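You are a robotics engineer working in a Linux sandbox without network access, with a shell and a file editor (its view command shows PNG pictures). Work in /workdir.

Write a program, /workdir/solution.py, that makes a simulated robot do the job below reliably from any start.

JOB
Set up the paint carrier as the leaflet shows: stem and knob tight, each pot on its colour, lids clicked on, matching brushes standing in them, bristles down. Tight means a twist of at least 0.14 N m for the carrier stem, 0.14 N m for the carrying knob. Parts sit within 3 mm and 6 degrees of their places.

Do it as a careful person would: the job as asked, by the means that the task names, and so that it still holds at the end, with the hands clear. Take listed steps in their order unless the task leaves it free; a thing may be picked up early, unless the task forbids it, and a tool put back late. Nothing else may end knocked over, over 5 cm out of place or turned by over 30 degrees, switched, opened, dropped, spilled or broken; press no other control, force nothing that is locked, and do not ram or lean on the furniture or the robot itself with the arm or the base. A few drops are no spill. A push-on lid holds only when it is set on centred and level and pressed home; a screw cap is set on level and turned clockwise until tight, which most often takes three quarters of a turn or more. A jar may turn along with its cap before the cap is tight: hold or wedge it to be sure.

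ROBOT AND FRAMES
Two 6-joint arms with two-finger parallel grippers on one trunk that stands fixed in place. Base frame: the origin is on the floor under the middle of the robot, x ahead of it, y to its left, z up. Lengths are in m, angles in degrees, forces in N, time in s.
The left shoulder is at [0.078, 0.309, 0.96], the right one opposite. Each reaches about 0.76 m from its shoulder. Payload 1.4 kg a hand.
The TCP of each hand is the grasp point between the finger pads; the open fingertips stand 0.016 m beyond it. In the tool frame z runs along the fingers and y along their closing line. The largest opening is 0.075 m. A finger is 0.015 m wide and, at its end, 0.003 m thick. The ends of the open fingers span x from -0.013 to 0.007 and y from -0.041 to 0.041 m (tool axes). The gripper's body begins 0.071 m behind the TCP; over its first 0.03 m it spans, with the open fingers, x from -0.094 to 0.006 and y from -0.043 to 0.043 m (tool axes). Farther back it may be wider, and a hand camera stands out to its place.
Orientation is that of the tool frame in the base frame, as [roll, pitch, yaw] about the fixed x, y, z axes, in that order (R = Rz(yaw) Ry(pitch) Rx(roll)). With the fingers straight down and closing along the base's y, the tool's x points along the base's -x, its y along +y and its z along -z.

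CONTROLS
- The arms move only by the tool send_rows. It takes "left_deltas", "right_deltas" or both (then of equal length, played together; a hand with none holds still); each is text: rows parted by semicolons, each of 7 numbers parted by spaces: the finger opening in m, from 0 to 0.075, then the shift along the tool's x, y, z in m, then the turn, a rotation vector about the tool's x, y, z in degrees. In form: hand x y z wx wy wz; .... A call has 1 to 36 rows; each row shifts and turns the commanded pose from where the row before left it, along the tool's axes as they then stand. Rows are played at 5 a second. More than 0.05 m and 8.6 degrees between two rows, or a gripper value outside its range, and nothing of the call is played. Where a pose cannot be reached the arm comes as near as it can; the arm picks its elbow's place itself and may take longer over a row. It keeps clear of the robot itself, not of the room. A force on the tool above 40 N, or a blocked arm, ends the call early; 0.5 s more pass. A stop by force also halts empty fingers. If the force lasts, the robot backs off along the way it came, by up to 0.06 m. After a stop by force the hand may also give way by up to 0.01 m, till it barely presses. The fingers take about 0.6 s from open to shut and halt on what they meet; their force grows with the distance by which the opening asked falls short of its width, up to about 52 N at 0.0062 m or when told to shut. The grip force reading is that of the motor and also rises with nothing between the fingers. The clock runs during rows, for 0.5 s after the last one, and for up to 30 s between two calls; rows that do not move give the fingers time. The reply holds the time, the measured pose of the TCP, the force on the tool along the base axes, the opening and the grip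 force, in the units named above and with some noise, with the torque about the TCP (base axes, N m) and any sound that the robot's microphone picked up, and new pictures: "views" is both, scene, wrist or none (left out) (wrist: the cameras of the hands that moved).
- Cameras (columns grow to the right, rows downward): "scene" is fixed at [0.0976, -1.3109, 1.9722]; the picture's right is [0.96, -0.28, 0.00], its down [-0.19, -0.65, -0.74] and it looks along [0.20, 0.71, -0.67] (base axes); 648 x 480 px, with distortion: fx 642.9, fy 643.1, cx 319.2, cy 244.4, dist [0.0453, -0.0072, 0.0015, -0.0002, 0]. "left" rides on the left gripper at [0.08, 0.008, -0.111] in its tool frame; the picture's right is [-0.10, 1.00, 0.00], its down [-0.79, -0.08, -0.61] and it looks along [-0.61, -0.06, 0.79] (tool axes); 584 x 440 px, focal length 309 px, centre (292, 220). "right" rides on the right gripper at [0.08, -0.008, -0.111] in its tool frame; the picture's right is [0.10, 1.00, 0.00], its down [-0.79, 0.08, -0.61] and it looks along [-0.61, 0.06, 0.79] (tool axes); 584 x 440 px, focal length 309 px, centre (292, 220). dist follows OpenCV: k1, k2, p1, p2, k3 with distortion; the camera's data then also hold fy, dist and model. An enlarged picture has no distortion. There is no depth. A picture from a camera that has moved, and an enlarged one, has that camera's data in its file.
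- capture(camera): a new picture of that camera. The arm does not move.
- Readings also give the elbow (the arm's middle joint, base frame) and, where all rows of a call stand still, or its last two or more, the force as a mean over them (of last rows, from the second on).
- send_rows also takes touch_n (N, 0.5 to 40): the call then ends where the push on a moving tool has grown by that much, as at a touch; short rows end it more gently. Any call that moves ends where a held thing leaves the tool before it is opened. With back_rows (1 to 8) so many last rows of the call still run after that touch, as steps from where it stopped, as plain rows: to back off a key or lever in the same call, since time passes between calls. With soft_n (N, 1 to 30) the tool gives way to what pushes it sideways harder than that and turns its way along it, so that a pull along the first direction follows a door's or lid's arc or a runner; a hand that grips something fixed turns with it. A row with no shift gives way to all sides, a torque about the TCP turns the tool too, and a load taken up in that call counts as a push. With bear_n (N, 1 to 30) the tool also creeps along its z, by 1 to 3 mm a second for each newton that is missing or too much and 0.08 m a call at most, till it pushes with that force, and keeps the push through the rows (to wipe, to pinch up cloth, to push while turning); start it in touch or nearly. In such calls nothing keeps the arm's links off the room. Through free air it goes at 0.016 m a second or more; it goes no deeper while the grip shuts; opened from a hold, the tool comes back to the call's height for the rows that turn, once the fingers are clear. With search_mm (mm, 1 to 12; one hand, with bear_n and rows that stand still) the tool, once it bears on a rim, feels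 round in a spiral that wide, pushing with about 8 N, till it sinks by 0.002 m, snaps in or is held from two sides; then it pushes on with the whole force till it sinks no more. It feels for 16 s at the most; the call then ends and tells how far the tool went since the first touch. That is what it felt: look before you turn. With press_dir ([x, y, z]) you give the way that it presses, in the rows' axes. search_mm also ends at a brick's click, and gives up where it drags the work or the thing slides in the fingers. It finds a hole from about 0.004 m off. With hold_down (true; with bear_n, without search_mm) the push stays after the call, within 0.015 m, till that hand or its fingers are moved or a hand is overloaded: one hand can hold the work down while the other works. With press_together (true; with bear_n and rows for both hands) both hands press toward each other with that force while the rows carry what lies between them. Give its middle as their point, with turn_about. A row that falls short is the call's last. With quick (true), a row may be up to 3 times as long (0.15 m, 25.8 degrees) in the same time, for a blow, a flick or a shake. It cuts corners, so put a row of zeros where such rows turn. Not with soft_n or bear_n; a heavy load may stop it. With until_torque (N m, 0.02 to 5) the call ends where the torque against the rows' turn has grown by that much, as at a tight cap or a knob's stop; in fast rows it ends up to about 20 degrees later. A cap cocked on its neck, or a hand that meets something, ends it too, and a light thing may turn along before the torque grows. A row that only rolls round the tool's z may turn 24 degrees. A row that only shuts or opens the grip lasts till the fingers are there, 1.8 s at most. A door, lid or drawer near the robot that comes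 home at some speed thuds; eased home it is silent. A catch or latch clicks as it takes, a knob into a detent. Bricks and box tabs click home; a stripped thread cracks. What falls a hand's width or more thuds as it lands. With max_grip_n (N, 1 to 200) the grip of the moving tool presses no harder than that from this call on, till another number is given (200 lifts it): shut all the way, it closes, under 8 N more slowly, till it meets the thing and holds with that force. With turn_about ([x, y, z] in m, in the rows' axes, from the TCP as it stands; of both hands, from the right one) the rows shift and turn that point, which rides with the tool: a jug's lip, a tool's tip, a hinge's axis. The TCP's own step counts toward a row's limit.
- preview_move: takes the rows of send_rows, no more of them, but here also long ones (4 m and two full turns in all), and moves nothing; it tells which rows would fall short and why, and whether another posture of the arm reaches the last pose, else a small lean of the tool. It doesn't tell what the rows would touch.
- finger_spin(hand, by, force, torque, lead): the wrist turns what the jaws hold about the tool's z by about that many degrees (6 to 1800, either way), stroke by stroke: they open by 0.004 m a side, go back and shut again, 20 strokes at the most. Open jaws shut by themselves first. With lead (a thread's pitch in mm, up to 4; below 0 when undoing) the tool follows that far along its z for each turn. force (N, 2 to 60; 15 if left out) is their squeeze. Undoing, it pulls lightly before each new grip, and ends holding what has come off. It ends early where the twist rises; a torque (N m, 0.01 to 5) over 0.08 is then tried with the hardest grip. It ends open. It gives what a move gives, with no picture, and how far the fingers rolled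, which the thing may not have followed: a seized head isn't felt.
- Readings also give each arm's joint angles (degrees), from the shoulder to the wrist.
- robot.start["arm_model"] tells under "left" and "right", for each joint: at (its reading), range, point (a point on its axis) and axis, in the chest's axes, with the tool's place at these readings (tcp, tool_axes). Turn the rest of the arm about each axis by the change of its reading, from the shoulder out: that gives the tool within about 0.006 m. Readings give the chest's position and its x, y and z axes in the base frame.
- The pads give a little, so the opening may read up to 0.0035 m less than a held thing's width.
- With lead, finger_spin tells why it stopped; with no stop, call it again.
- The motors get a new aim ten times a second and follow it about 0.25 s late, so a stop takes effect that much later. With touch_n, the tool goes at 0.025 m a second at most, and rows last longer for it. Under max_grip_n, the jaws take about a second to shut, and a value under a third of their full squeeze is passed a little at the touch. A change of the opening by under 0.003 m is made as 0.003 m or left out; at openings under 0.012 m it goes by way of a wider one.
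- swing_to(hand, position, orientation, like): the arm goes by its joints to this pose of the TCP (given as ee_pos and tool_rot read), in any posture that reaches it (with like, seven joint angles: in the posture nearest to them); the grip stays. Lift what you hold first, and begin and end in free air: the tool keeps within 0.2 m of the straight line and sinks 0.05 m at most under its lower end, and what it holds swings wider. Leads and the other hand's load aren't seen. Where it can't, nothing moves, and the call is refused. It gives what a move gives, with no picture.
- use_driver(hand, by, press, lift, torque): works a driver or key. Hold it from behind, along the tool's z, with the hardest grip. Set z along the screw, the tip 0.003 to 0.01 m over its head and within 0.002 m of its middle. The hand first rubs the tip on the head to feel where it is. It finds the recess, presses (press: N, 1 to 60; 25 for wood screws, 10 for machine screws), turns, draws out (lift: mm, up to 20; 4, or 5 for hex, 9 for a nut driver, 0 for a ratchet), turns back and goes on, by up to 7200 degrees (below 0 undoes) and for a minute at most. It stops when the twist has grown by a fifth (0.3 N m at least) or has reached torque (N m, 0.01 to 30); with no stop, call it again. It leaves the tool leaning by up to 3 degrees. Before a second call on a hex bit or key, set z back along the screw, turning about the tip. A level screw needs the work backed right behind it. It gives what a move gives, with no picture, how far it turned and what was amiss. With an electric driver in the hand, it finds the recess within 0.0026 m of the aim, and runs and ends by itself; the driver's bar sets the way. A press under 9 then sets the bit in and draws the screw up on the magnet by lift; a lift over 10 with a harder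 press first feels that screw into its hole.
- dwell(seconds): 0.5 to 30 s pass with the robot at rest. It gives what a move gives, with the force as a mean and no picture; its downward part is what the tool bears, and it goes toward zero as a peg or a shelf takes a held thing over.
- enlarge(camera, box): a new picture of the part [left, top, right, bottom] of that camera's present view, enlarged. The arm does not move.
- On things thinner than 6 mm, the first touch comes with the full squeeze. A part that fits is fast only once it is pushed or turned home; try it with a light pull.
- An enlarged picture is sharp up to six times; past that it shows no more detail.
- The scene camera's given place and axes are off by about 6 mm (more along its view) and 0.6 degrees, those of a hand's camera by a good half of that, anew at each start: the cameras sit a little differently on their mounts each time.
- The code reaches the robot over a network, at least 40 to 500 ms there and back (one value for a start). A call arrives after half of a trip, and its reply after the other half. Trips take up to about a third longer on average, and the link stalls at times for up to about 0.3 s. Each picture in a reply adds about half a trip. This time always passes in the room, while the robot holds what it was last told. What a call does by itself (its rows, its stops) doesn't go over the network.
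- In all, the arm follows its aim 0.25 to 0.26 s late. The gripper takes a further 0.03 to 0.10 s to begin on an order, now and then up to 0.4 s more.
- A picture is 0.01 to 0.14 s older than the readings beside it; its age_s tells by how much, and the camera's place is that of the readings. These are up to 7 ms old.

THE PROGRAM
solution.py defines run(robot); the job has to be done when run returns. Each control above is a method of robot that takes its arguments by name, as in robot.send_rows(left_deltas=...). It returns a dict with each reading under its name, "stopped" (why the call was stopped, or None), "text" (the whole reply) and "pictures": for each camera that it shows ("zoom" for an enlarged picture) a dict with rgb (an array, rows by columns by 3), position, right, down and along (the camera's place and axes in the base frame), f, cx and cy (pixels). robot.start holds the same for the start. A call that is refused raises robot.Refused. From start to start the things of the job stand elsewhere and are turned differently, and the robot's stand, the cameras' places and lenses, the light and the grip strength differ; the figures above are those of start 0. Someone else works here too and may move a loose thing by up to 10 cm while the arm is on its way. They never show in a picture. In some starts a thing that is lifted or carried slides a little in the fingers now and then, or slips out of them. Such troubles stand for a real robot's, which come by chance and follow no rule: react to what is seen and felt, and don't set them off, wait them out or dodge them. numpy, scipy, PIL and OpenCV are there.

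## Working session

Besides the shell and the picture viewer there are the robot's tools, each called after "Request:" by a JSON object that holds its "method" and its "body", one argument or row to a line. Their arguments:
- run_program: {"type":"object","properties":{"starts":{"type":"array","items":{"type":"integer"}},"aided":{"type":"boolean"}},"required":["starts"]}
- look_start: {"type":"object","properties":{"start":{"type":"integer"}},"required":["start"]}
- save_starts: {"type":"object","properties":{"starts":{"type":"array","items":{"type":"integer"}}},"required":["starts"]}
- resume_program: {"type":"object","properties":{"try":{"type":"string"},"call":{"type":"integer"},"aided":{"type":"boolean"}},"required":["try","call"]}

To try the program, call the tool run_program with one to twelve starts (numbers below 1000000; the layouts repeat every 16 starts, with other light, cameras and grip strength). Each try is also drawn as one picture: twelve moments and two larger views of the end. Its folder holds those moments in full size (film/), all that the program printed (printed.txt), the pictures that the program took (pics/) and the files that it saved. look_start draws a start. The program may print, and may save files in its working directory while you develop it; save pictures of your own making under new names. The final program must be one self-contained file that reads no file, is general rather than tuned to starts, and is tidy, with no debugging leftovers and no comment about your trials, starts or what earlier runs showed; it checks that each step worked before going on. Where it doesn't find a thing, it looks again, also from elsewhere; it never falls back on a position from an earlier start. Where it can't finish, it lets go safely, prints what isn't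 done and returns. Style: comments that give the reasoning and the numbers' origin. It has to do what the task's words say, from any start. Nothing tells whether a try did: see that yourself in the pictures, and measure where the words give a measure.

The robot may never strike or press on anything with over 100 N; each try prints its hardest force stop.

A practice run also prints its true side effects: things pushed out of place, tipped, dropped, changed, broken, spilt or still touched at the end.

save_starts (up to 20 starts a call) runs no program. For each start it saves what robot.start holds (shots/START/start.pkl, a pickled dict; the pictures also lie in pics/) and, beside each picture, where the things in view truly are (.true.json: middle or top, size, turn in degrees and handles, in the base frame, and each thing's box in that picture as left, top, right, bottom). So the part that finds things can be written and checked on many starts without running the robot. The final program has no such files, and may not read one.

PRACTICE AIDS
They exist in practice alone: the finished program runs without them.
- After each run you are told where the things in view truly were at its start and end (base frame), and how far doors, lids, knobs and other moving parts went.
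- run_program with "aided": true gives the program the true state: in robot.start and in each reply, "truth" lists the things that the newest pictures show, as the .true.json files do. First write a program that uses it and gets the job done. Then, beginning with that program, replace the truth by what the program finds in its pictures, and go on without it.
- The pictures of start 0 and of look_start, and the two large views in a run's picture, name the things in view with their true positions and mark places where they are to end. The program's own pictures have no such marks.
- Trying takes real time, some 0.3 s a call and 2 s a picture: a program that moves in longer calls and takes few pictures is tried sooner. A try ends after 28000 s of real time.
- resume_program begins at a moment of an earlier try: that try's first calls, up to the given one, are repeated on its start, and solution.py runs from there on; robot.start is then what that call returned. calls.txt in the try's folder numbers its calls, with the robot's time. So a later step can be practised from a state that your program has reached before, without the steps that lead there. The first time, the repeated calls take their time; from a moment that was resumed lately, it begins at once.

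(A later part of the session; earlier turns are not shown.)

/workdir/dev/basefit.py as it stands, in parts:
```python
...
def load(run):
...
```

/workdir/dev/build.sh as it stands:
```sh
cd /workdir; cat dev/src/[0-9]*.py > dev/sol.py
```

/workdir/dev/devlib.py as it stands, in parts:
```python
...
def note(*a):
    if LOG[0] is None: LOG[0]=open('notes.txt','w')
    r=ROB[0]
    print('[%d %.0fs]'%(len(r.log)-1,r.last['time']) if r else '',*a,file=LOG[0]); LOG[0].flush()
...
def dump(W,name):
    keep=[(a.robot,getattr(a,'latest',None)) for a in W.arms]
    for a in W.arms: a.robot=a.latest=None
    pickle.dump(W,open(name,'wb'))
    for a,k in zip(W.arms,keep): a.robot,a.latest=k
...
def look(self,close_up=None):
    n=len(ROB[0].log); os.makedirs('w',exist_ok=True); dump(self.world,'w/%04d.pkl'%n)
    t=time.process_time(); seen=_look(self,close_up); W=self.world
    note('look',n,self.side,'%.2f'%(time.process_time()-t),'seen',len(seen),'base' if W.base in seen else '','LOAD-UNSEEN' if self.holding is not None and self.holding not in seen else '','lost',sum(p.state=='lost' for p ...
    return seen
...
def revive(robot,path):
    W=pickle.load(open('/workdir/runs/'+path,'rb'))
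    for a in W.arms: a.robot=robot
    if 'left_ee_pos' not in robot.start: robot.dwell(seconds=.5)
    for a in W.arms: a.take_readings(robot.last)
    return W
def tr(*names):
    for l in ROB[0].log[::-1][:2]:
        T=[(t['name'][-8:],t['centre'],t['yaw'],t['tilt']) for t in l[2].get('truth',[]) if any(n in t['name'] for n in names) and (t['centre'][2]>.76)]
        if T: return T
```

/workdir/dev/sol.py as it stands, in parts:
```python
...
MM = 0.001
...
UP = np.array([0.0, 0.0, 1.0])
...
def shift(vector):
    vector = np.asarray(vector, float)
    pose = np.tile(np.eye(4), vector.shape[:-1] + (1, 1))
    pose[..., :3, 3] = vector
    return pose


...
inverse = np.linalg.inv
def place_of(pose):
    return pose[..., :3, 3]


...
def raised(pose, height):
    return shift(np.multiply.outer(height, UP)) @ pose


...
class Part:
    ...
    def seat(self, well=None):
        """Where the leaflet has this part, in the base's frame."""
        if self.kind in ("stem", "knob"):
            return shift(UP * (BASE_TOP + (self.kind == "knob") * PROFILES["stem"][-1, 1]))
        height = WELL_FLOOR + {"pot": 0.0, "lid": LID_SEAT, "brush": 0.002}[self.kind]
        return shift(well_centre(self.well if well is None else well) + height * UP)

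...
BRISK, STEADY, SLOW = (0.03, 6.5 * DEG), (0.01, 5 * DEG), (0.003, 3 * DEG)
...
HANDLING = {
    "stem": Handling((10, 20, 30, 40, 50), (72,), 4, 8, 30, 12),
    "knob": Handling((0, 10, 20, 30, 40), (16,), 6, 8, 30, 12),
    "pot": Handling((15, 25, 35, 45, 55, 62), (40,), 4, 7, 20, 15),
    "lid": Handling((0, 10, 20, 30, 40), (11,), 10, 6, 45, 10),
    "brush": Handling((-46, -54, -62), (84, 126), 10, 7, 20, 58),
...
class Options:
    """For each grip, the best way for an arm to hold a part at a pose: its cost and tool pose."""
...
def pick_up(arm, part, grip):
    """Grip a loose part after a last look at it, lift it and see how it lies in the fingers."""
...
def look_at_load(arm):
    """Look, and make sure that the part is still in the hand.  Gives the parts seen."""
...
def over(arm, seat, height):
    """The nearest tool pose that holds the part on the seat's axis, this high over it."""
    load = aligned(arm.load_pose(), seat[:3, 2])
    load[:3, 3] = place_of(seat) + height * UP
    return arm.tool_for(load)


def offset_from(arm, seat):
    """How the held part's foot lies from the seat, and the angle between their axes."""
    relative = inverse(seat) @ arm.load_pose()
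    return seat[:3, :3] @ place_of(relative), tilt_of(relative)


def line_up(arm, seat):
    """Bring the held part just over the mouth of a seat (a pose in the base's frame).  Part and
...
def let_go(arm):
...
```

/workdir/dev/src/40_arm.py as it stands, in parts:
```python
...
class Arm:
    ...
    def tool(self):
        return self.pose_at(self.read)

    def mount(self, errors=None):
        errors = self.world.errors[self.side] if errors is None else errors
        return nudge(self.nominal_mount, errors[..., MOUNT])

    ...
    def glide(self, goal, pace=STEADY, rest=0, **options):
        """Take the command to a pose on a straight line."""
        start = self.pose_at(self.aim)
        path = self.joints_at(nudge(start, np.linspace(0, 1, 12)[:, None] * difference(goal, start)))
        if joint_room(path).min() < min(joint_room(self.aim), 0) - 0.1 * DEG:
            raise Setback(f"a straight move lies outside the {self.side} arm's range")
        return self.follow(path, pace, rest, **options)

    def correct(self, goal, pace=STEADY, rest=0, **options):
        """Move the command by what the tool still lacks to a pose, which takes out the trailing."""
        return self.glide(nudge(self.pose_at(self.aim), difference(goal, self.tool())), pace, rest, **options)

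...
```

```bash
cd /workdir; cat dev/src/60*.py dev/src/70*.py dev/src/80*.py dev/src/85*.py; cat dev/relook.py dev/lib0.py
```

```text
# ======================================================================================
# Finding things.
# ======================================================================================

OVER_THE_KIT = 0.14     # no loose part is taller than the stem, 0.10 m
# Spots whose views cover all of the table that the left arm can reach; the right arm's mirror them.
SWEEP = np.array([[0.42, 0.0, 0], [0.27, 0.0, 0], [0.27, 0.25, 0], [0.27, 0.5, 0], [0.42, 0.55, 0],
                  [0.44, 0.27, 0], [0.62, 0.45, 0], [0.64, 0.2, 0], [0.56, -0.04, 0]])
# The kit is laid out on both sides of the base; spots for the left side, from the base.
BESIDE_BASE = np.array([[-0.08, 0.22, 0], [-0.08, 0.40, 0], [0.05, 0.42, 0], [0.05, 0.22, 0],
                        [0.19, 0.24, 0], [0.20, 0.42, 0]])


def look_at(arm, spot, attempt=0, lowest=OVER_THE_KIT):
    """Look at a spot from above; each further attempt is from another side.  Gives the parts seen."""
    take_over(arm)
    poses = viewpoints(arm, spot, lowest)
    if len(poses) == 0:
        return []
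    travel(arm, poses[spread_out(arm.joints_at(poses), attempt + 1)[-1]], NEARLY_SHUT)
    return arm.look()


def spread_out(joints, count):
    """Indices of postures that differ as much as they can, beginning with the first."""
    chosen = [0]
    while len(chosen) < count:
        chosen.append(int(np.argmax(cdist(joints, joints[chosen]).min(axis=1))))
    return chosen


def nearest_arm(world, spot):
    return min(world.arms, key=lambda arm: length((spot - shoulder(arm.sign))[:2]))


def search(world, part):
    """Look for a part where it was last seen, round about there, then all over the table."""
    views = []
    if part.pose is not None:
        spot = part.middle(part.pose) * [1, 1, 0]
        views += [(nearest_arm(world, spot), spot, attempt) for attempt in range(3)]
        views += [(nearest_arm(world, spot), spot + offset, 0) for offset in circle(0.12, 0, 4)]
    views += [(arm, spot, attempt) for attempt in range(2) for arm in world.arms
              for spot in SWEEP * [1, arm.sign, 1]]
    return any(part in look_at(*view) for view in views)


def calibrate(arm):
    """Look at the base with very different wrist postures, which sorts out the joints' errors."""
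    base = arm.world.base
    spots = list(SWEEP * [1, arm.sign, 1]) if base.pose is None else [place_of(base.pose)]
    if not any(base in look_at(arm, spot, attempt) for attempt in range(3) for spot in spots):
        raise Setback(f"the {arm.side} camera does not find the carrier's base")
    spot = base.middle(base.pose)
    poses = viewpoints(arm, spot, OVER_THE_KIT)
    # The leaflet stands behind the base and is not mapped yet.
    poses = poses[place_of(poses)[:, 0] < spot[0] + 0.02]
    waiting = list(poses[spread_out(arm.joints_at(poses), 7)[1:]]) if len(poses) else []
    while waiting:
        waiting.sort(key=lambda pose: -length(arm.joints_at(pose) - arm.read))
        travel(arm, waiting.pop())
        arm.look()


def leaflet_views(arm):
    """Three pictures across the base, from places 0.08 m apart."""
    views, centre = [], place_of(arm.world.base.pose)
    for aside, height in ((0.14, 0.22), (0.20, 0.27), (0.26, 0.22)):
        spot = np.array([centre[0] - 0.04, centre[1] + aside * arm.sign, height])
        pose = tool_pose(spot, heading(centre + [0.3, 0, 0] - spot), 50 * DEG)
        if joint_room(arm.joints_at(pose)) > JOINT_SPARE and route(arm, arm.joints_at(pose), 0) is not None:
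            travel(arm, pose)
            arm.look()
            views.append((arm.latest[0], arm.camera()))
    return views


def survey(world):
    """Calibrate both arms, then map the leaflet, the parts, the trays and the brush rests."""
    views = []
    for arm in world.arms:
        calibrate(arm)
        views += leaflet_views(arm)
    points = printed_points(views)
    behind = points - place_of(world.base.pose)
    leaflet = sheet_through(points[(behind[:, 0] > 0.05) & (length(behind) < 0.6) & (points[:, 2] > 0.012)])
    world.fixtures += [leaflet] if leaflet else []

    world.sought = world.parts
    for arm in reversed(world.arms):
        for spot in place_of(world.base.pose) + BESIDE_BASE * [1, arm.sign, 1]:
            look_at(arm, spot)
            world.ground.add(arm.latest[0], arm.camera(), world.solids() + world.fixtures)
    for part in world.parts:
        if part.state == "lost":
            search(world, part)
    found = [part for part in world.parts if part.state == "loose"]
    world.ground.finish(np.vstack([part.skin(part.pose) for part in found]))
    for brush in world.brushes:
        if brush in found and brush.middle(brush.pose)[2] > TRAY_FLOOR + brush.radius + 0.003:
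            along = shift(place_of(brush.pose) * [1, 1, 0]) @ turn("z", heading(brush.pose[:3, 2]))
            world.fixtures += [Box(along @ shift([station, 0, 0]), REST_SIZE) for station in REST_STATIONS]


# ======================================================================================
# Choosing grips.  The closing line always crosses the part's axis at a right angle, so a
# grip is a lean and a height, and the hand may stand at any angle round the axis.
# ======================================================================================

class Handling:
    """How one kind of part is handled.

    leans: of the tool against the axis.  heights: of the pinch over the foot.  depth: tool z
    of the pinch.  gap: left on each side by the open fingers.  squeeze: grip force.
    entry: how far over its seat the part first meets its mate."""

    def __init__(self, leans, heights, depth, gap, squeeze, entry):
        self.leans, self.heights = np.array(list(itertools.product(leans, heights))).T * [[DEG], [MM]]
        self.grips = tool_pose(np.outer(self.heights, UP), 0.0, self.leans) @ shift(-depth * MM * UP)
        self.gap, self.squeeze, self.entry = gap * MM, squeeze, entry * MM


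# An upright tool reaches only about 0.5 m, so grips lean forward.  A brush is picked up lying,
# and its lean counts from the axis as it stands in the pot.
HANDLING = {
    "stem": Handling((10, 20, 30, 40, 50), (72,), 4, 8, 30, 12),
    "knob": Handling((0, 10, 20, 30, 40), (16,), 6, 8, 30, 12),
    "pot": Handling((15, 25, 35, 45, 55, 62), (40,), 4, 7, 20, 15),
    "lid": Handling((0, 10, 20, 30, 40), (11,), 10, 6, 45, 10),
    "brush": Handling((-46, -54, -62), (84, 126), 10, 7, 20, 58),
}
ROUND_THE_AXIS = turn("z", np.arange(0, 360, 10) * DEG)


def opening_for(part):
    return 2 * (part.radius + HANDLING[part.kind].gap)


def awkwardness(arm, obstacles, poses, opening, headroom):
    """A cost for working at each of these tool poses: near 0 for a relaxed arm with room
    round the hand, infinite where the hand does not fit or cannot rise by headroom."""
    joints = arm.joints_at(poses)
    room = np.minimum(joint_room(joints), joint_room(arm.joints_at(raised(poses, headroom))))
    cost, within = np.full(room.shape, np.inf), room > JOINT_SPARE
    if within.any():
        things, ground = obstacles.gaps(joints[within], opening)
        terms = [np.maximum(0.014 - things, 0) / 0.004, np.maximum(0.002 - ground, 0) / 0.001,
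                 np.maximum(16 * DEG - room[within], 0) / (8 * DEG),
                 (joints[within, 4] - np.pi / 2) / (60 * DEG), joints[within, 5] / (120 * DEG)]
        cost[within] = np.where((things > 0.002) & (ground > -0.001), np.sum(np.square(terms), axis=0), np.inf)
    return cost


class Options:
    """For each grip, the best way for an arm to hold a part at a pose: its cost and tool pose."""

    def __init__(self, arm, part, pose, grips=None, headroom=0.03):
        grips = HANDLING[part.kind].grips if grips is None else grips
        obstacles = Obstacles(arm, [part] + arm.world.arms)
        poses = pose @ ROUND_THE_AXIS @ grips[:, None]
        self.round = awkwardness(arm, obstacles, poses, opening_for(part), headroom)
        self.cost, self.tool = self.round.min(axis=1), poses[np.arange(len(grips)), self.round.argmin(axis=1)]


# ======================================================================================
# Handling one part.
# ======================================================================================

def downward(arm):
    return (arm.tool()[:3, :3].T @ -UP).round(4).tolist()


def pick_up(arm, part, grip):
    """Grip a loose part after a last look at it, lift it and see how it lies in the fingers."""
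    take_over(arm)
    for _ in range(3):
        options, expected = Options(arm, part, part.pose, grip[None]), part.pose
        if not np.isfinite(options.cost[0]):
            raise Setback(f"there is no room for the fingers at the {part}")
        local = inverse(part.pose) @ options.tool[0]
        # The fingertips reach 0.018 m below the TCP, and stay 0.02 m over the part.
        clear = part.skin(part.pose)[:, 2].max() + 0.038 - options.tool[0][2, 3]
        rungs = ladder(arm, arm.joints_at(options.tool[0]))
        travel(arm, arm.pose_at(rungs[:int(round(clear / 0.01)) + 1][-1]), opening_for(part))
        if part not in arm.look(part.skin(part.pose)):
            part.state = "lost"
            raise Setback(f"the {part} is not where it was")
        if length(part.skin(part.pose) - part.skin(expected)).max() < 0.008:
            break
    arm.correct(raised(part.pose @ local, 0.004))
    if part not in arm.look():
        raise Setback(f"the {part} is not seen between the fingers")
    arm.settle(part.pose @ local, 0.001)
    arm.set_fingers(0, max_grip_n=HANDLING[part.kind].squeeze)
    take_hold(arm, part, part.pose)
    arm.follow(ladder(arm, arm.aim)[:3], STEADY)
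    look_at_load(arm)


def take_hold(arm, part, pose):
    """Check that the fingers have shut on the part, which they centre and square up."""
    if not -0.0045 < arm.opening - 2 * part.radius < 0.003:
        raise Setback(f"the fingers shut to {arm.opening:.4f} m, which is not the {part}'s width")
    local = inverse(arm.tool()) @ pose
    local = aligned(local, unit(local[:3, 2] * [1, 0, 1]))
    local[1, 3] = 0.0
    arm.holding, part.state, part.pose = part, "held", inverse(arm.mount()) @ local


def look_at_load(arm):
    """Look, and make sure that the part is still in the hand.  Gives the parts seen."""
    for _ in range(2):
        seen = arm.look(arm.holding.skin(arm.load_pose()))
        if arm.holding in seen:
            return seen
    raise Setback(f"the {arm.holding} is not seen in the fingers")


def over(arm, seat, height):
    """The nearest tool pose that holds the part on the seat's axis, this high over it."""
    load = aligned(arm.load_pose(), seat[:3, 2])
    load[:3, 3] = place_of(seat) + height * UP
    return arm.tool_for(load)


def offset_from(arm, seat):
    """How the held part's foot lies from the seat, and the angle between their axes."""
    relative = inverse(seat) @ arm.load_pose()
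    return seat[:3, :3] @ place_of(relative), tilt_of(relative)


def line_up(arm, seat):
    """Bring the held part just over the mouth of a seat (a pose in the base's frame).  Part and
    base are measured in the same picture, so the arm's and the camera's errors drop out."""
    base, entry = arm.world.base, HANDLING[arm.holding.kind].entry
    for _ in range(3):
        expected = base.pose @ seat
        grip = inverse(arm.mount() @ arm.holding.pose)
        options = Options(arm, arm.holding, expected, grip[None], entry + 0.02)
        if not np.isfinite(options.cost[0]):
            raise Setback(f"the {arm.holding}'s place cannot be reached with this grip")
        travel(arm, raised(options.tool[0], entry + 0.02))
        if base not in look_at_load(arm):
            raise Setback("the base is not seen under the hand")
        if length(place_of(base.pose @ seat) - place_of(expected)) < 0.008:
            break
    for tolerance in np.array([0.6, 0.6, 0.8, 1.0, 1.5]) * MM:
        arm.settle(over(arm, base.pose @ seat, entry + 0.004), 0.5 * MM)
        seen = look_at_load(arm)
        offset, tilt = offset_from(arm, base.pose @ seat)
        trace("line_up", offset / MM, tilt / DEG)
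        if base in seen and length(offset[:2]) < tolerance and tilt < 2.5 * DEG * tolerance / MM:
            return
    raise Setback(f"the {arm.holding} does not come to rest over its place")


def let_go(arm):
    part = arm.holding
    pose = arm.load_pose()
    arm.set_fingers(opening_for(part))
    arm.holding = None
    arm.world.put(part, pose, level_spread(0.004, 0.002, 5 * DEG, 2 * DEG))
    return part


class Swing:
    """The widest clockwise stroke that either arm can make round the base's axis with a hold
    on the stem or the knob: arm, grip, the yaw at which it begins, and its angle."""

    def __init__(self, world, part):
        self.part, self.angle, best = part, 0.0, 0.0
        self.axis = shift(place_of(world.base.pose @ part.seat()))
        for arm in world.arms:
            for grip, costs in zip(HANDLING[part.kind].grips, Options(arm, part, self.axis).round):
                for first in range(len(costs)):
                    run = costs[first - np.arange(17)]
                    count = np.argmin(np.r_[run < 6, False])
                    if count > 1 and count - run[:count].mean() > best:
                        best = count - run[:count].mean()
                        self.arm, self.grip, self.first, self.angle = arm, grip, first * 10 * DEG, (count - 1) * 10 * DEG

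    def tool(self, turned):
        return self.axis @ turn("z", self.first - turned) @ self.grip

    def take_hold(self, squeeze):
        """Go to the stroke's beginning, look where the base is now, and grip."""
        arm, part = self.arm, self.part
        take_over(arm)
        for _ in range(3):
            if length(place_of(arm.tool()) - place_of(self.tool(0.0))) < 0.02:
                back = (heading(self.tool(0.0)[:3, 1]) - heading(arm.tool()[:3, 1]) + 90 * DEG) % (2 * np.pi) - 90 * DEG
                arm.follow(np.r_[[arm.aim], arm.joints_at(self.tool(np.linspace(back, 0, 20)))], BRISK)
            else:
                travel(arm, self.tool(0.0), opening_for(part))
            if arm.world.base not in arm.look():
                raise Setback("the base is not seen under the hand")
            before, self.axis = self.axis, shift(place_of(arm.world.base.pose @ part.seat()))
            if length(place_of(self.axis) - place_of(before)) < 0.005:
                break
        arm.settle(self.tool(0.0), 0.001)
        arm.set_fingers(0, max_grip_n=squeeze)

    def stroke(self, angle, pace, **options):
        arm = self.arm
        command = arm.pose_at(arm.aim)
        axis = shift(place_of(command) + place_of(self.axis) - place_of(self.tool(0.0)))
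        poses = axis @ turn("z", -np.linspace(0, angle, 20)) @ inverse(axis) @ command
        before = heading(arm.tool()[:3, 1])
        arm.follow(arm.joints_at(poses), pace, **options)
        return (before - heading(arm.tool()[:3, 1]) + 90 * DEG) % (2 * np.pi) - 90 * DEG


def screw_down(world, part):
    swing, turned, tight = Swing(world, part), 0.0, 0
    arm = swing.arm
    while tight < 2:
        if turned > 6 * 360 * DEG:
            raise Setback(f"the {part} does not come tight")
        swing.take_hold(0.56 / part.radius)
        turned += swing.stroke(30 * DEG if tight else swing.angle, SLOW if tight else BRISK, bear_n=5, press_dir=downward(arm), until_torque=0.22)
        trace("stroke", turned / DEG, arm.force, arm.torque, arm.opening)
        tight = tight + 1 if arm.torque[2] > 0.2 else 0
        arm.set_fingers(opening_for(part))
# usage: relook.py RUN n1 n2 ... : repeats the looks at these call numbers and draws them
import sys; sys.path.insert(0,'/workdir/dev')
from devlib import *
import devlib
class Fake:
    def __init__(s,log,n): s.log=log; s.n=n
    def capture(s,camera): return s.log[s.n][2]
def setup(run,log,n):
    W=pickle.load(open(run+'/w/%04d.pkl'%n,'rb')); a=[a for a in W.arms if a.side==log[n][1]['camera']][0]
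    a.robot=Fake(log,n); pics=a.pictures()
    if n+1<len(log) and log[n+1][0]=='enlarge': pics.append(Picture(log[n+1][2]['pictures']['zoom'],white_level(log[n][2]['pictures'][a.side]['rgb']),inverse(a.mount()),a.opening))
    return W,a,pics
if __name__=='__main__':
    run=sys.argv[1]; log=pickle.load(open(run+'/log.pkl','rb')); ims=[]
    for arg in sys.argv[2:]:
        n=int(arg.rstrip('zbl')); W,a,pics=setup(run,log,n)
        seen=W.observe(a,pics); print(n,[str(p) for p in seen],'miss',[str(p) for p in W.parts if p.misses])
        for pic in (pics if 'b' in arg else pics[-1:] if 'z' in arg else pics[:1]):
            im=draw(W,a,pic)
            if 'l' in arg: im=np.uint8([(0,0,220),(0,200,230),(0,150,0),(220,0,0),(160,0,120),(0,120,255),(100,150,190),(255,255,255),(230,190,150),(40,40,40)])[pic.label]
            c=np.zeros((440,584,3),np.uint8); k=min(440/im.shape[0],584/im.shape[1],1); im=cv2.resize(im,None,fx=k,fy=k); c[:im.shape[0],:im.shape[1]]=im; cv2.putText(c,arg,(5,18),0,.6,(0,0,255),2); ims.append(c)
    while len(ims)%3 and len(ims)>3: ims.append(ims[0]*0)
    cv2.imwrite('dev/m.png',np.vstack([np.hstack(ims[i:i+3]) for i in range(0,len(ims),3)]))
import numpy as np, pickle, time
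from scipy.spatial.transform import Rotation as Rot
def rpy(a): return Rot.from_euler('xyz',a,degrees=True).as_matrix()
def rv(v): return Rot.from_rotvec(v).as_matrix()
def logR(R): return Rot.from_matrix(R).as_rotvec()
DOWN=np.diag([-1.,1,-1])
def down(yaw=0,lean=0,side=0): return rv([0,0,np.radians(yaw)])@rv([np.radians(side),0,0])@rv([0,-np.radians(lean),0])@DOWN
class Rec:
    def __init__(s,robot):
        s.r=robot; s.start=robot.start; s.log=[('start',{},s.strip(robot.start))]; s.Refused=robot.Refused; s.last=robot.start
    def strip(s,r):
        d={k:v for k,v in r.items() if k!='pictures'}
        d['pictures']=r.get('pictures',{})
        return d
    def __getattr__(s,n):
        def f(**k):
            t=time.time(); r=getattr(s.r,n)(**k); d=s.strip(r); d['real']=time.time()-t; s.log.append((n,k,d))
            if 'left_ee_pos' in r or 'right_ee_pos' in r: s.last={**s.last,**r}
            return r
        return f
    def save(s): pickle.dump(s.log,open('log.pkl','wb'))
class Arm:
    def __init__(s,rob,side):
        s.rob=rob; s.side=side; s.p,s.R=s.read(); s.g=min(0.075,rob.last[side+'_opening'])
    def read(s): return np.array(s.rob.last[s.side+'_ee_pos']),rpy(s.rob.last[s.side+'_tool_rot'])
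    def rows(s,p,R,step=0.03,turn=7,still=0,g=None):
        if g is not None: s.g=g
        w=logR(s.R.T@R); n=max(1,int(np.ceil(np.linalg.norm(p-s.p)/step)),int(np.ceil(np.degrees(np.linalg.norm(w))/turn)))
        out=[]; d=(p-s.p)/n; Rk=s.R
        for k in range(n):
            out.append([s.g,*(Rk.T@d),*np.degrees(w/n)]); Rk=Rk@rv(w/n)
        out+=[[s.g,0,0,0,0,0,0]]*still
        s.p,s.R=np.array(p,float),R
        return out
    def go(s,p=None,R=None,step=0.03,turn=7,still=0,g=None,**k):
        rows=s.rows(s.p if p is None else np.array(p,float),s.R if R is None else R,step,turn,still,g)
        while rows:
            part,rows=rows[:36],rows[36:]
            kk=dict(k)
            if rows: kk.pop('views',None)
            r=s.rob.send_rows(**{s.side+'_deltas':'; '.join(' '.join('%.5f'%v for v in row) for row in part)},**kk)
        return r
    def err(s):
        p,R=s.read(); return np.round((p-s.p)*1000,1),np.round(np.degrees(logR(R@s.R.T)),1)

LO=np.radians([-148,-88,2,-88,2,-118]); HI=np.radians([173,118,175,88,178,118])
def Rx(a): c,s=np.cos(a),np.sin(a); return np.array([[1,0,0],[0,c,-s],[0,s,c]])
def Ry(a): c,s=np.cos(a),np.sin(a); return np.array([[c,0,s],[0,1,0],[-s,0,c]])
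def Rz(a): c,s=np.cos(a),np.sin(a); return np.array([[c,-s,0],[s,c,0],[0,0,1]])
def fk(sg,q,full=False):
    P=[];A=[]
    p=np.array([.06,sg*.3,.96]);P.append(p);A.append([0,0,-sg])
    R=Rz(-sg*q[0]);p=p+R@[.02,0,0];P.append(p);A.append(R[:,1])
    R=R@Ry(q[1]);p=p+R@[0,0,.264];P.append(p);A.append(R[:,1])
    R=R@Ry(q[2]);p=p+R@[-.06,0,.245];P.append(p);A.append(R[:,1])
    R=R@Ry(q[3]);p=p+R@[0,0,.074];P.append(p);A.append(-sg*R[:,0])
    R=R@Rx(-sg*(q[4]-np.pi/2));P.append(p);A.append(-sg*R[:,2])
    R=R@Rz(-sg*q[5]);p=p+R@[.044,0,.1663]
    return (p,R,np.array(P),np.array(A,float)) if full else (p,R)
def ik(sg,p,R):
    w=p-R@[.044,0,.1663]-[.06,sg*.3,.96]; a=np.arctan2(w[1],w[0]); M=Rz(-a)@R
    th=np.arctan2(M[0,2],M[2,2])%(2*np.pi); b=-np.arcsin(np.clip(M[1,2],-1,1)); c=np.arctan2(M[1,0],M[1,1])
    r=np.hypot(w[0],w[1])-.02-.074*np.sin(th); h=w[2]-.074*np.cos(th); l2=np.hypot(.06,.245)
    ce=(r*r+h*h-.264**2-l2*l2)/(2*.264*l2)
    if abs(ce)>1: return None
    e=np.arccos(ce); q2=np.arctan2(r,h)-np.arctan2(l2*np.sin(e),.264+l2*ce); q3=e+np.arctan2(.06,.245)
    return np.array([-sg*a,q2,q3,th-q2-q3,np.pi/2-sg*b,-sg*c])
def okq(q,m=4): return q is not None and (q>LO+np.radians(m)).all() and (q<HI-np.radians(m)).all() and q[2]>np.radians(30)
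def fmt(rows): return '; '.join(' '.join('%.5f'%v for v in row) for row in rows)
def jgo(s,p,R,still=2,**k):
    sg=1 if s.side=='left' else -1
    q0=ik(sg,s.p,s.R); q1=ik(sg,np.array(p,float),R); n=max(1,int(np.ceil(np.degrees(np.abs(q1-q0).max())/5)))
    rows=[]
    for t in np.arange(1,n+1)/n: rows+=s.rows(*fk(sg,q0+(q1-q0)*t),0.045,8)
    rows+=[[s.g,0,0,0,0,0,0]]*still
    while rows:
        part,rows=rows[:36],rows[36:]
        r=s.rob.send_rows(**{s.side+'_deltas':fmt(part)},**({} if rows else k))
        for kk in r:
            if 'reach' in kk: print('!!',kk,r[kk]); s.p,s.R=s.read(); return r
    return r
Arm.jgo=jgo
def proj(pic,X):
    d=np.asarray(X,float)-pic['position']; z=d@pic['along']; return np.stack([pic['cx']+pic['f']*(d@pic['right'])/z,pic['cy']+pic['f']*(d@pic['down'])/z],-1)
def ray(pic,u,v):
    d=np.array(pic['along'])+np.array(pic['right'])*(u-pic['cx'])/pic['f']+np.array(pic['down'])*(v-pic['cy'])/pic['f']; return d/np.linalg.norm(d)
```

```bash
cd /workdir; ls start0/pics pics shots | head -60; ls runs/015_start6 runs/015_start6/film; tail -20 runs/015_start6/notes.txt; tail -8 runs/015_start6/calls.txt | cut -c1-200; cat dev/wview.py; cat dev/proffit2.py
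```

```text
pics:

shots:
0
1
10
11
12
13
14
15
2
3
4
5
6
7
8
9

start0/pics:
000_left.json
000_left.png
000_right.json
000_right.png
000_scene.json
000_scene.png
runs/015_start6:
calls.txt
film
film.png
log.pkl
notes.txt
pics
printed.txt
solution.py
w

runs/015_start6/film:
00_459s.png
01_484s.png
02_510s.png
03_539s.png
04_569s.png
05_600s.png
06_600s.png
07_633s.png
08_670s.png
09_706s.png
10_744s.png
11_776s.png
[131 733s] stroke 1906.4003671781597 [1.6 0.  7.2] [ 0.19 -0.21  0.08] 0.0389
[134 740s] look 134 right 0.16 seen 3 base  lost 0 
[137 750s] stroke 2065.10599952452 [ 2.9 -0.6  5.7] [-0.03  0.01  0.03] 0.0389
[140 757s] look 140 right 0.13 seen 3 base  lost 0 
[143 765s]    ! {'stopped': 'stopped in row 17 (right hand): the torque grew by the amount asked; the commanded pose is now the measured one', 'stopped in row 17 (right hand)': 'the torque grew by the amount asked; the commanded pose is now the measured one'}
[143 765s] stroke 2159.7835882687027 [-1.4 -0.6  0.3] [-0.03  0.02 -0.12] 0.0392
[146 770s] look 146 right 0.15 seen 3 base  lost 0 
[149 775s]    ! {'stopped': 'stopped in row 3 (right hand): the torque grew by the amount asked; the commanded pose is now the measured one', 'stopped in row 3 (right hand)': 'the torque grew by the amount asked; the commanded pose is now the measured one'}
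[149 775s] stroke 2163.0516405507346 [1.1 2.6 3. ] [-0.02  0.02 -0.21] 0.0392
[150 776s] Traceback (most recent call last):
  File "/workdir/dev/devlib.py", line 44, in run
    try: main(rob)
         ~~~~^^^^^
  File "solution.py", line 23, in run
    probe(W,*best(W,[W.knob]),8,2); screw_down(W,W.knob); W.arms[0].look(); note(tr('knob','stem','base')); dump(W,'knob.pkl'); note('KNOB DONE')
                                    ~~~~~~~~~~^^^^^^^^^^
  File "/workdir/dev/sol.py", line 1599, in screw_down
    raise Setback(f"the {part} does not come tight")
sol.Setback: the knob does not come tight

434 765.2 s send_rows
435 766.3 s send_rows
436 770.4 s send_rows
437 770.6 s capture
438 772.2 s send_rows
439 773.6 s send_rows
440 775.0 s send_rows
441 776.1 s send_rows
import sys; sys.path.insert(0,'/workdir/dev')
from devlib import *
def top(W,truth=()):
    G=W.ground; S=2
    im=np.full(G.SHAPE+(3,),200,np.uint8); im[G.votes.reshape(G.SHAPE)<0]=230; im[G.votes.reshape(G.SHAPE)>0]=(230,190,150); im[G.heights>0.005]=(120,60,0); im[G.even>0.032]-=np.uint8([40,0,40])
    for f in W.fixtures:
        for z in (0.01,0.05,0.1,0.15,0.2): im.reshape(-1,3)[f.distance(G.points+[0,0,z])<0.003]=(0,0,255-z*1000)
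    im=cv2.resize(im,None,fx=S,fy=S,interpolation=cv2.INTER_NEAREST)
    col={RED:(0,0,220),YELLOW:(0,200,230),GREEN:(0,150,0),BLUE:(220,0,0),PURPLE:(160,0,120),ORANGE:(0,120,255),WOOD:(100,150,190),WHITE:(255,255,255)}
    for p in W.parts:
        if p.pose is not None and p.state!='held':
            u=((p.skin(W.pose_of(p))[:,:2]-G.CORNER)/G.CELL+.5)*S; cv2.fillConvexPoly(im,cv2.convexHull(u[:,::-1].astype(np.int32)),col[p.colour])
    return im[::-1,::-1][:,40:-20]
if __name__=='__main__':
    ims=[]
    for run in sys.argv[1:]:
        W=pickle.load(open(run+'/world.pkl','rb')); log=pickle.load(open(run+'/log.pkl','rb'))
        T=[t for l in log for t in l[2].get('truth',[])][::-1]; E=[]
        for p in W.parts:
            if p.state=='loose' and p.kind!='knob' and T:
                c=p.middle(p.pose)+(.74+.006*(p.kind in('base','stem')))*UP; t=min(T,key=lambda t:length(t['centre']-c)); E.append((c-t['centre'])/MM)
        E=np.array(E).reshape(-1,3)
        print(run,'lost',[str(p) for p in W.parts if p.state=='lost'],'miss',[str(p) for p in W.parts if p.misses],'mean',E.mean(0).round(1),'sd',E.std(0).round(1),'zmax %.1f'%np.abs(E[:,2]).max(),len(W.fixtures))
        ims.append(top(W))
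    while len(ims)%3 and len(ims)>3: ims.append(ims[0]*0)
    cv2.imwrite('dev/m.png',np.vstack([np.hstack(ims[i:i+3]) for i in range(0,len(ims),3)]))
import sys; sys.path.insert(0,'/workdir/dev')
from t_vis import *
import sol
from scipy.optimize import least_squares
V=pickle.load(open('/tmp/V.pkl','rb'))
def setp(kind,x):
    if kind=='knob':
        R,H,a,b,c,d=x; t=np.radians([0,22,45,68,90])
        sol.PROFILES['knob']=np.r_[np.c_[R-a+a*np.sin(t),b-b*np.cos(t)],np.c_[R-c+c*np.cos(t),H-d+d*np.sin(t)]]*MM
    if kind=='lid':
        sol.PROFILES['lid']=np.array([(x[0],0),(x[1],16-x[2]),(x[1]-x[2],16)])*MM; sol.LID_HOLE=(x[3]*MM,x[4]*MM)
    if kind=='pot':
        sol.PROFILES['pot']=np.array([(x[0]-x[2],0),(x[0],x[2]),(x[1],54)])*MM; sol.POT_MOUTH=(x[3]*MM,.054)
    if kind=='stem':
        sol.PROFILES['stem']=np.array([(x[0]-x[2],0),(x[0],x[2]),(x[1],86-x[3]),(x[1]-x[3],86)])*MM
    if kind=='brush':
        sol.PROFILES['brush']=np.array([(x[0],x[1]),(x[2],60),(x[3],100),(x[4],132),(x[4]*.7,135),(0.5,136)])*MM
        sol.PROFILES['bristles']=np.array([(x[5],0),(x[6],4),(x[7],10),(x[8],x[9])])*MM
X0={'knob':[20,30,6,8,8,8],'lid':[27.5,27.5,1,6.3,10],'pot':[24,24,1,22.4],'stem':[14,14,1,1],'brush':[5.5,34,5.5,5.5,4.5,1.5,4,5,5,18]}
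out=[]
for kind,x0 in X0.items():
    vs=[v for v in V if v[0].kind==kind]; x=np.array(x0,float); tw=np.zeros((len(vs),6))
    for reach in (14,8,5,4):
        setp(kind,x); E=[]
        for (p,T,pics,o,C),t in zip(vs,tw):
            pic=pics[1]; e=[]
            for pts,outw,col in o.curves(p,nudge(T,t),8/pic.f):
                if len(pts)==0: e.append(np.zeros((0,2))); continue
                u=pic.project(pts); n=unit(outw[:,:2]); g,ok=find_edges(pic,u,n,col,reach); ok&=pic.at(pic.free,u)>0
                for s in o.in_the_way: ok&=~s.hides(np.zeros(3),pts)
                e.append((u+g[:,None]*n)[ok])
            E.append(e)
        def res1(i,t):
            p,T,pics,o,C=vs[i]; pic=pics[1]; r=[]
            for (pts,outw,col),e in zip(o.curves(p,nudge(T,t),1/pic.f),E[i]):
                if len(e)==0: continue
                if len(pts)==0: r.append(np.zeros(len(e))); continue
                u=pic.project(pts); n=unit(outw[:,:2]); j=length(e[:,None]-u).argmin(1); r.append(np.sum((e-u[j])*n[j],1))
            return np.concatenate(r)
        for it in range(3):
            n=len(x); H=np.zeros((n+6*len(vs),)*2); g=np.zeros(len(H)); H[:n,:n]=np.eye(n)/9; g[:n]=(x-x0)/9; R=[]
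            for i in range(len(vs)):
                setp(kind,x); r=res1(i,tw[i]); J=np.zeros((len(r),len(H))); R.append(r)
                for k in range(6): h=[3e-3,2e-4][k//3]; J[:,n+6*i+k]=(res1(i,tw[i]+h*np.eye(6)[k])-r)/h
                for k in range(n): setp(kind,x+.15*np.eye(n)[k]); J[:,k]=(res1(i,tw[i])-r)/.15
                w=1/(1+(r/(reach/6))**2); H+=(J.T*w)@J; g+=(J.T*w)@r
                P=1/np.array([.15*DEG]*3+[(.5 if kind=='knob' else 2)*MM]*3)**2; s=slice(n+6*i,n+6*i+6); H[s,s]+=np.diag(P); g[s]+=P*tw[i]
            d=-np.linalg.solve(H,g); x+=d[:n]; tw+=d[n:].reshape(-1,6)
    print(kind,x,'med res',np.median(np.abs(np.concatenate(R))))
    print(np.array([v[4][:3,:3]@t[3:]/MM for v,t in zip(vs,tw)]).T)
    setp(kind,x)
    for i in {'knob':[1,3],'lid':[1,4],'pot':[3,5],'stem':[2],'brush':[14]}[kind]:
        p,T,pics,o,C=vs[i]; pic=pics[1]; im=np.clip(pic.rgb[...,::-1]*255,0,255).astype(np.uint8).copy()
        for u in pic.project(o.points(pic,nudge(T,tw[i]))[0])[::2]: cv2.circle(im,(int(u[0]*16),int(u[1]*16)),12,(0,0,255),-1,cv2.LINE_AA,4)
        out.append(im[:,50:-50])
cv2.imwrite('dev/m.png',np.vstack([np.hstack(out[i:i+4]) for i in range(0,8,4)]))
```

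View /workdir/start0/pics/000_scene.png

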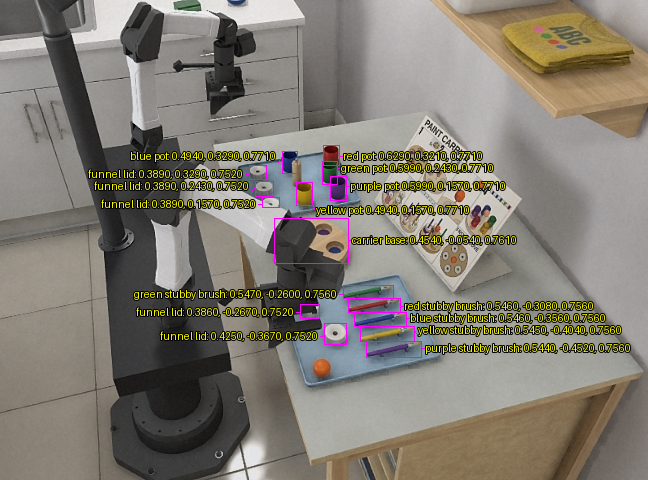

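```bash
cd /workdir; python - <<'E'
import json,glob
for s in (0,6):
    for f in glob.glob(f'shots/{s}/pics/*scene*.true.json'):
        for t in json.load(open(f)) if isinstance(json.load(open(f)),list) else json.load(open(f)).get('things'):
            if s==6 and any(k in t['name'] for k in ('base','red','lid')): print(t)
E
cat > solution.py <<'E'
import sys; sys.path.insert(0,'/workdir/dev')
from devlib import *
def best(W,parts,wells=None):
    out=[]
    for p in parts:
        for w in (wells or [p.well]):
            for a in W.arms:
                c=Options(a,p,p.pose).cost+Options(a,p,W.base.pose@p.seat(w),None,HANDLING[p.kind].entry+.02).cost
                out.append((c.min(),len(out),a,p,w,HANDLING[p.kind].grips[c.argmin()],c))
    o=min(out); note('best',o[2].side,str(o[3]),o[4],o[6]); return o[2:6]
def probe(W,a,p,w,g,fmax,step=1.5,low=-3):
    pick_up(a,p,g); note('held',place_of(a.mount()@p.pose)/MM,place_of(inverse(g))/MM,a.opening)
    line_up(a,p.seat(w)); note(tr(p.kind,'base')); seat=W.base.pose@p.seat(w)
    for h in np.arange(HANDLING[p.kind].entry/MM+1,low,-step):
        a.correct(over(a,seat,max(h*MM,offset_from(a,seat)[0][2]-step*MM)),SLOW,rest=2); note(h,offset_from(a,seat)[0]/MM,a.force)
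        if a.force[2]>fmax: break
    look_at_load(a); note('in',offset_from(a,W.base.pose@p.seat(w))[0]/MM,tr(p.kind,'base'))
    a.glide(raised(a.tool(),-.0005)); let_go(a); p.state='fitted'; p.pose=p.seat(w); p.well=w
    a.look(); note('released',tr(p.kind,'base'))
@wrap_run
def run(robot):
    W=revive(robot,'015_start6/w/0146.pkl')
    W.stem.pose=shift(.028*UP); W.knob.pose=shift(.114*UP)
    for i in range(2):
        a,p,w,g=best(W,[p for p in W.pots if p.state=='loose']); probe(W,a,p,w,g,8,3,-12)
    dump(W,'pot.pkl'); note('POT DONE')
    a,p,w,g=best(W,W.lids,[p.well for p in W.pots if p.state=='fitted']); probe(W,a,p,w,g,28,1.5,-22); dump(W,'lid.pkl'); note('LID DONE')
    probe(W,*best(W,[W.brushes[w]]),6,6,-12); dump(W,'brush.pkl'); note('BRUSH DONE')
E
sh dev/build.sh
```

```text
{'name': 'carrier base', 'centre': [0.387, -0.114, 0.761], 'size': [0.208, 0.208, 0.042], 'yaw': -161.0, 'tilt': 0, 'foot_top_z': [0.74, 0.782], 'box': [268, 210, 368, 283]}
{'name': 'red pot', 'centre': [0.545, 0.276, 0.771], 'size': [0.048, 0.048, 0.054], 'yaw': -90.0, 'tilt': 0, 'foot_top_z': [0.744, 0.798], 'box': [315, 123, 327, 150]}
{'name': 'red stubby brush', 'centre': [0.502, -0.361, 0.756], 'size': [0.011, 0.011, 0.136], 'yaw': -86.0, 'tilt': 90, 'foot_top_z': [0.751, 0.762], 'box': [389, 298, 453, 323]}
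{'name': 'funnel lid', 'centre': [0.335, 0.276, 0.752], 'size': [0.055, 0.055, 0.016], 'yaw': 90.0, 'tilt': 0, 'foot_top_z': [0.744, 0.76], 'box': [235, 149, 257, 166]}
{'name': 'funnel lid', 'centre': [0.335, 0.19, 0.752], 'size': [0.055, 0.055, 0.016], 'yaw': 90.0, 'tilt': 0, 'foot_top_z': [0.744, 0.76], 'box': [244, 166, 266, 184]}
{'name': 'funnel lid', 'centre': [0.335, 0.104, 0.752], 'size': [0.055, 0.055, 0.016], 'yaw': 90.0, 'tilt': 0, 'foot_top_z': [0.744, 0.76], 'box': [253, 185, 277, 204]}
{'name': 'funnel lid', 'centre': [0.338, -0.334, 0.752], 'size': [0.055, 0.055, 0.016], 'yaw': 94.0, 'tilt': 0, 'foot_top_z': [0.744, 0.76], 'box': [319, 310, 349, 338]}
{'name': 'funnel lid', 'centre': [0.325, -0.443, 0.752], 'size': [0.055, 0.055, 0.016], 'yaw': -10.0, 'tilt': 0, 'foot_top_z': [0.744, 0.76], 'box': [334, 355, 366, 385]}
```

Request:
{"method": "resume_program", "body": {
  "try": "015_start6",
  "call": 436,
  "aided": true
}}

```text
start 6: the program ran to its end; ended at 883 s after 86 calls; force stops 0; side effects: carrier pot yellow is still touched; picture: runs/016_start6/film.png
truly, at the start (base frame, m): carrier base middle [0.387, -0.114, 0.761], turned -161.0 degrees; red pot middle [0.545, 0.276, 0.771], turned -90.0 degrees; red stubby brush middle [0.502, -0.361, 0.756], turned -86.0 degrees; yellow pot middle [0.44, 0.104, 0.771], turned -90.0 degrees; yellow stubby brush middle [0.508, -0.457, 0.756], turned -86.0 degrees; green pot middle [0.56, 0.093, 0.771], turned -61.0 degrees; green stubby brush middle [0.498, -0.313, 0.756], turned -86.0 degrees; blue pot middle [0.44, 0.276, 0.771], turned -90.0 degrees; blue stubby brush middle [0.505, -0.409, 0.756], turned -86.0 degrees; purple pot middle [0.729, 0.158, 0.767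], turned 137.0 degrees; purple stubby brush middle [0.511, -0.505, 0.756], turned -86.0 degrees; funnel lid middle [0.335, 0.276, 0.752], turned 90.0 degrees; funnel lid middle [0.335, 0.19, 0.752], turned 90.0 degrees; funnel lid middle [0.335, 0.104, 0.752], turned 90.0 degrees; funnel lid middle [0.338, -0.334, 0.752], turned 94.0 degrees; funnel lid middle [0.325, -0.443, 0.752], turned -10.0 degrees
truly, at the end (base frame, m): carrier base middle [0.386, -0.114, 0.761], turned -162.0 degrees; red pot middle [0.365, -0.05, 0.779], turned -121.0 degrees; red stubby brush middle [0.502, -0.361, 0.756], turned -86.0 degrees; yellow pot middle [0.318, -0.115, 0.779], turned -117.0 degrees; yellow stubby brush middle [0.508, -0.457, 0.756], turned -86.0 degrees; green pot middle [0.56, 0.093, 0.771], turned -61.0 degrees; green stubby brush middle [0.498, -0.313, 0.756], turned -86.0 degrees; blue stubby brush middle [0.505, -0.409, 0.756], turned -86.0 degrees; purple pot middle [0.729, 0.158, 0.767], turned 137.0 degrees; purple stubby brush middle [0.511, -0.505, 0.756], turned -86.0 degrees; funnel lid middle [0.335, 0.19, 0.752], turned 90.0 degrees; funnel lid middle [0.338, -0.334, 0.752], turned 94.0 degrees; funnel lid middle [0.325, -0.443, 0.752], turned -10.0 degrees; carrier stem middle [0.386, -0.114, 0.817], turned 65.0 degrees; carrying knob middle [0.386, -0.114, 0.868], turned -101.0 degrees; carrier tray middle [0.444, -0.413, 0.748], turned -86.0 degrees
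n probe
    look_at_load(a); note('in',offset_from(a,W.base.pose@p.seat(w))[0]/MM,tr(p.kind,'base'))
    ~~~~~~~~~~~~^^^
  File "/workdir/dev/sol.py", line 1497, in look_at_load
    raise Setback(f"the {arm.holding} is not seen in the fingers")
sol.Setback: the yellow pot is not seen in the fingers
```

```bash
cd /workdir; cut -c1-260 runs/016_start6/notes.txt | head -70
```

```text
[0 770s] best left red pot 0 [ inf 0.47 0.42 0.32 0.17 2.03]
[4 781s] look 3 left 0.21 seen 3   lost 0 
[7 783s] look 6 left 0.18 seen 3   lost 0 
[10 785s] look 9 left 0.17 seen 3   lost 0 
[12 788s] look 12 left 0.10 seen 1   lost 0 
[18 794s] look 17 left 0.15 seen 1   lost 0 
[18 794s] held [32.38  1.8  26.07] [32.77  0.   26.94] 0.0473
[21 800s] look 20 left 0.23 seen 3 base  lost 0 
[26 805s] look 25 left 0.24 seen 3 base  lost 0 
[26 805s] line_up [ 0.43 -1.11 18.01] 0.8435382516131079
[30 808s] look 29 left 0.24 seen 3 base  lost 0 
[30 808s] line_up [ 0.4   0.13 18.47] 0.45591229434105973
[30 808s] [('ier base', [0.386, -0.114, 0.761], -162.0, 0), ('red pot', [0.364, -0.047, 0.798], -120.0, 2), ('llow pot', [0.44, 0.104, 0.771], -90.0, 0), ('reen pot', [0.56, 0.093, 0.771], -61.0, 0), ('blue pot', [0.44, 0.276, 0.771], -90.0, 0), ('rple pot', [
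[31 811s] 16.0 [ 0.76 -0.25 18.62] [-0.93  0.68  0.58]
[32 813s] 13.0 [-0.08  0.75 14.73] [-0.79  0.89  0.84]
[33 814s] 10.0 [ 0.8 -0.8 13.5] [ 0.46 -0.33  1.67]
[34 816s] 7.0 [ 1.66 -2.01 12.16] [-0.27  0.35  2.  ]
[35 818s] 4.0 [ 1.35 -2.21 11.26] [-0.2   0.65  1.28]
[36 820s] 1.0 [ 1.38 -1.73  9.35] [ 0.53 -1.32  1.71]
[37 822s] -2.0 [ 0.35 -0.37  7.42] [ 1.1  -1.44  0.71]
[38 824s] -5.0 [-0.23  0.5   3.38] [ 0.68 -0.96  0.92]
[39 827s] -8.0 [-0.07  0.03 -0.13] [ 0.67 -1.08  1.87]
[40 829s] -11.0 [ 0.75 -1.09 -1.58] [-1.48  2.16  4.74]
[42 829s] look 41 left 0.21 seen 2 base  lost 0 
[42 829s] in [ 0.45 -0.54 -1.32] [('ier base', [0.386, -0.114, 0.761], -162.0, 0), ('red pot', [0.365, -0.05, 0.779], -121.0, 0), ('llow pot', [0.44, 0.104, 0.771], -90.0, 0), ('reen pot', [0.56, 0.093, 0.771], -61.0, 0), ('blue pot', [0.44, 0.276, 0.771], -90
[45 832s] look 45 left 0.15 seen 1 base  lost 0 
[45 832s] released [('ier base', [0.386, -0.114, 0.761], -162.0, 0), ('red pot', [0.365, -0.05, 0.779], -121.0, 0), ('llow pot', [0.44, 0.104, 0.771], -90.0, 0), ('reen pot', [0.56, 0.093, 0.771], -61.0, 0), ('blue pot', [0.44, 0.276, 0.771], -90.0, 0), ('rple
[45 832s] best left yellow pot 1 [1.92 1.72 1.61 0.34 0.28 3.58]
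[48 836s] look 47 left 0.21 seen 3   lost 0 
[50 838s] look 50 left 0.12 seen 2   lost 0 
[56 845s] look 55 left 0.17 seen 2   lost 0 
[56 845s] held [33.1   1.56 27.13] [32.77  0.   26.94] 0.0468
[59 851s] look 58 left 0.26 seen 4 base  lost 0 
[63 854s] look 62 left 0.25 seen 4 base  lost 0 
[63 854s] line_up [ 0.78 -0.41 19.57] 0.4411022132436782
[67 858s] look 66 left 0.27 seen 4 base  lost 0 
[67 858s] line_up [ 0.87  0.12 18.83] 0.22665906220765847
[70 860s] look 69 left 0.22 seen 4 base  lost 0 
[70 860s] line_up [ 0.62  0.57 18.26] 0.2189005365993586
[73 863s] look 72 left 0.23 seen 4 base  lost 0 
[73 863s] line_up [ 0.28  0.06 18.73] 0.2426204523682277
[73 863s] [('ier base', [0.386, -0.114, 0.761], -162.0, 0), ('red pot', [0.365, -0.05, 0.779], -121.0, 0), ('llow pot', [0.318, -0.113, 0.797], -118.0, 1), ('reen pot', [0.56, 0.093, 0.771], -61.0, 0), ('blue pot', [0.44, 0.276, 0.771], -90.0, 0), ('rple pot',
[74 865s] 16.0 [-0.49 -0.45 17.55] [-0.56  0.91  0.92]
[75 867s] 13.0 [-0.2  -0.52 14.44] [-0.47  0.45  0.43]
[76 869s] 10.0 [ 0.14 -0.31 11.7 ] [-0.7   1.43 -0.13]
[77 870s] 7.0 [-0.21  0.21  8.78] [-0.46  0.89  0.23]
[78 872s] 4.0 [0.5  0.78 5.41] [-0.1  -0.1   0.81]
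[79 874s] 1.0 [0.18 0.65 3.43] [0.19 0.34 0.7 ]
[80 877s] -2.0 [ 0.49  0.26 -0.22] [-0.17  0.57  1.73]
[81 879s] -5.0 [ 1.4   0.76 -1.39] [-3.3   3.71  6.52]
[82 881s] -8.0 [ 2.24  0.28 -1.94] [-7.06  9.06 12.59]
[84 881s] look 83 left 0.27 seen 3 base LOAD-UNSEEN lost 0 
[86 881s] look 85 left 0.24 seen 3 base LOAD-UNSEEN lost 0 
[86 881s] Traceback (most recent call last):
  File "/workdir/dev/devlib.py", line 44, in run
    try: main(rob)
         ~~~~^^^^^
  File "solution.py", line 25, in run
    a,p,w,g=best(W,[p for p in W.pots if p.state=='loose']); probe(W,a,p,w,g,8,3,-12)
                                                             ~~~~~^^^^^^^^^^^^^^^^^^^
  File "solution.py", line 17, in probe
    look_at_load(a); note('in',offset_from(a,W.base.pose@p.seat(w))[0]/MM,tr(p.kind,'base'))
    ~~~~~~~~~~~~^^^
  File "/workdir/dev/sol.py", line 1497, in look_at_load
    raise Setback(f"the {arm.holding} is not seen in the fingers")
sol.Setback: the yellow pot is not seen in the fingers
```

```bash
cd /workdir; python dev/relook.py runs/016_start6 29b 72z 83bl 83z
```

```text
29 ['red pot', 'base', 'lid'] miss []
72 ['yellow pot', 'base', 'lid', 'lid'] miss []
83 ['base', 'lid', 'lid'] miss []
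83 ['base', 'lid', 'lid'] miss []
```

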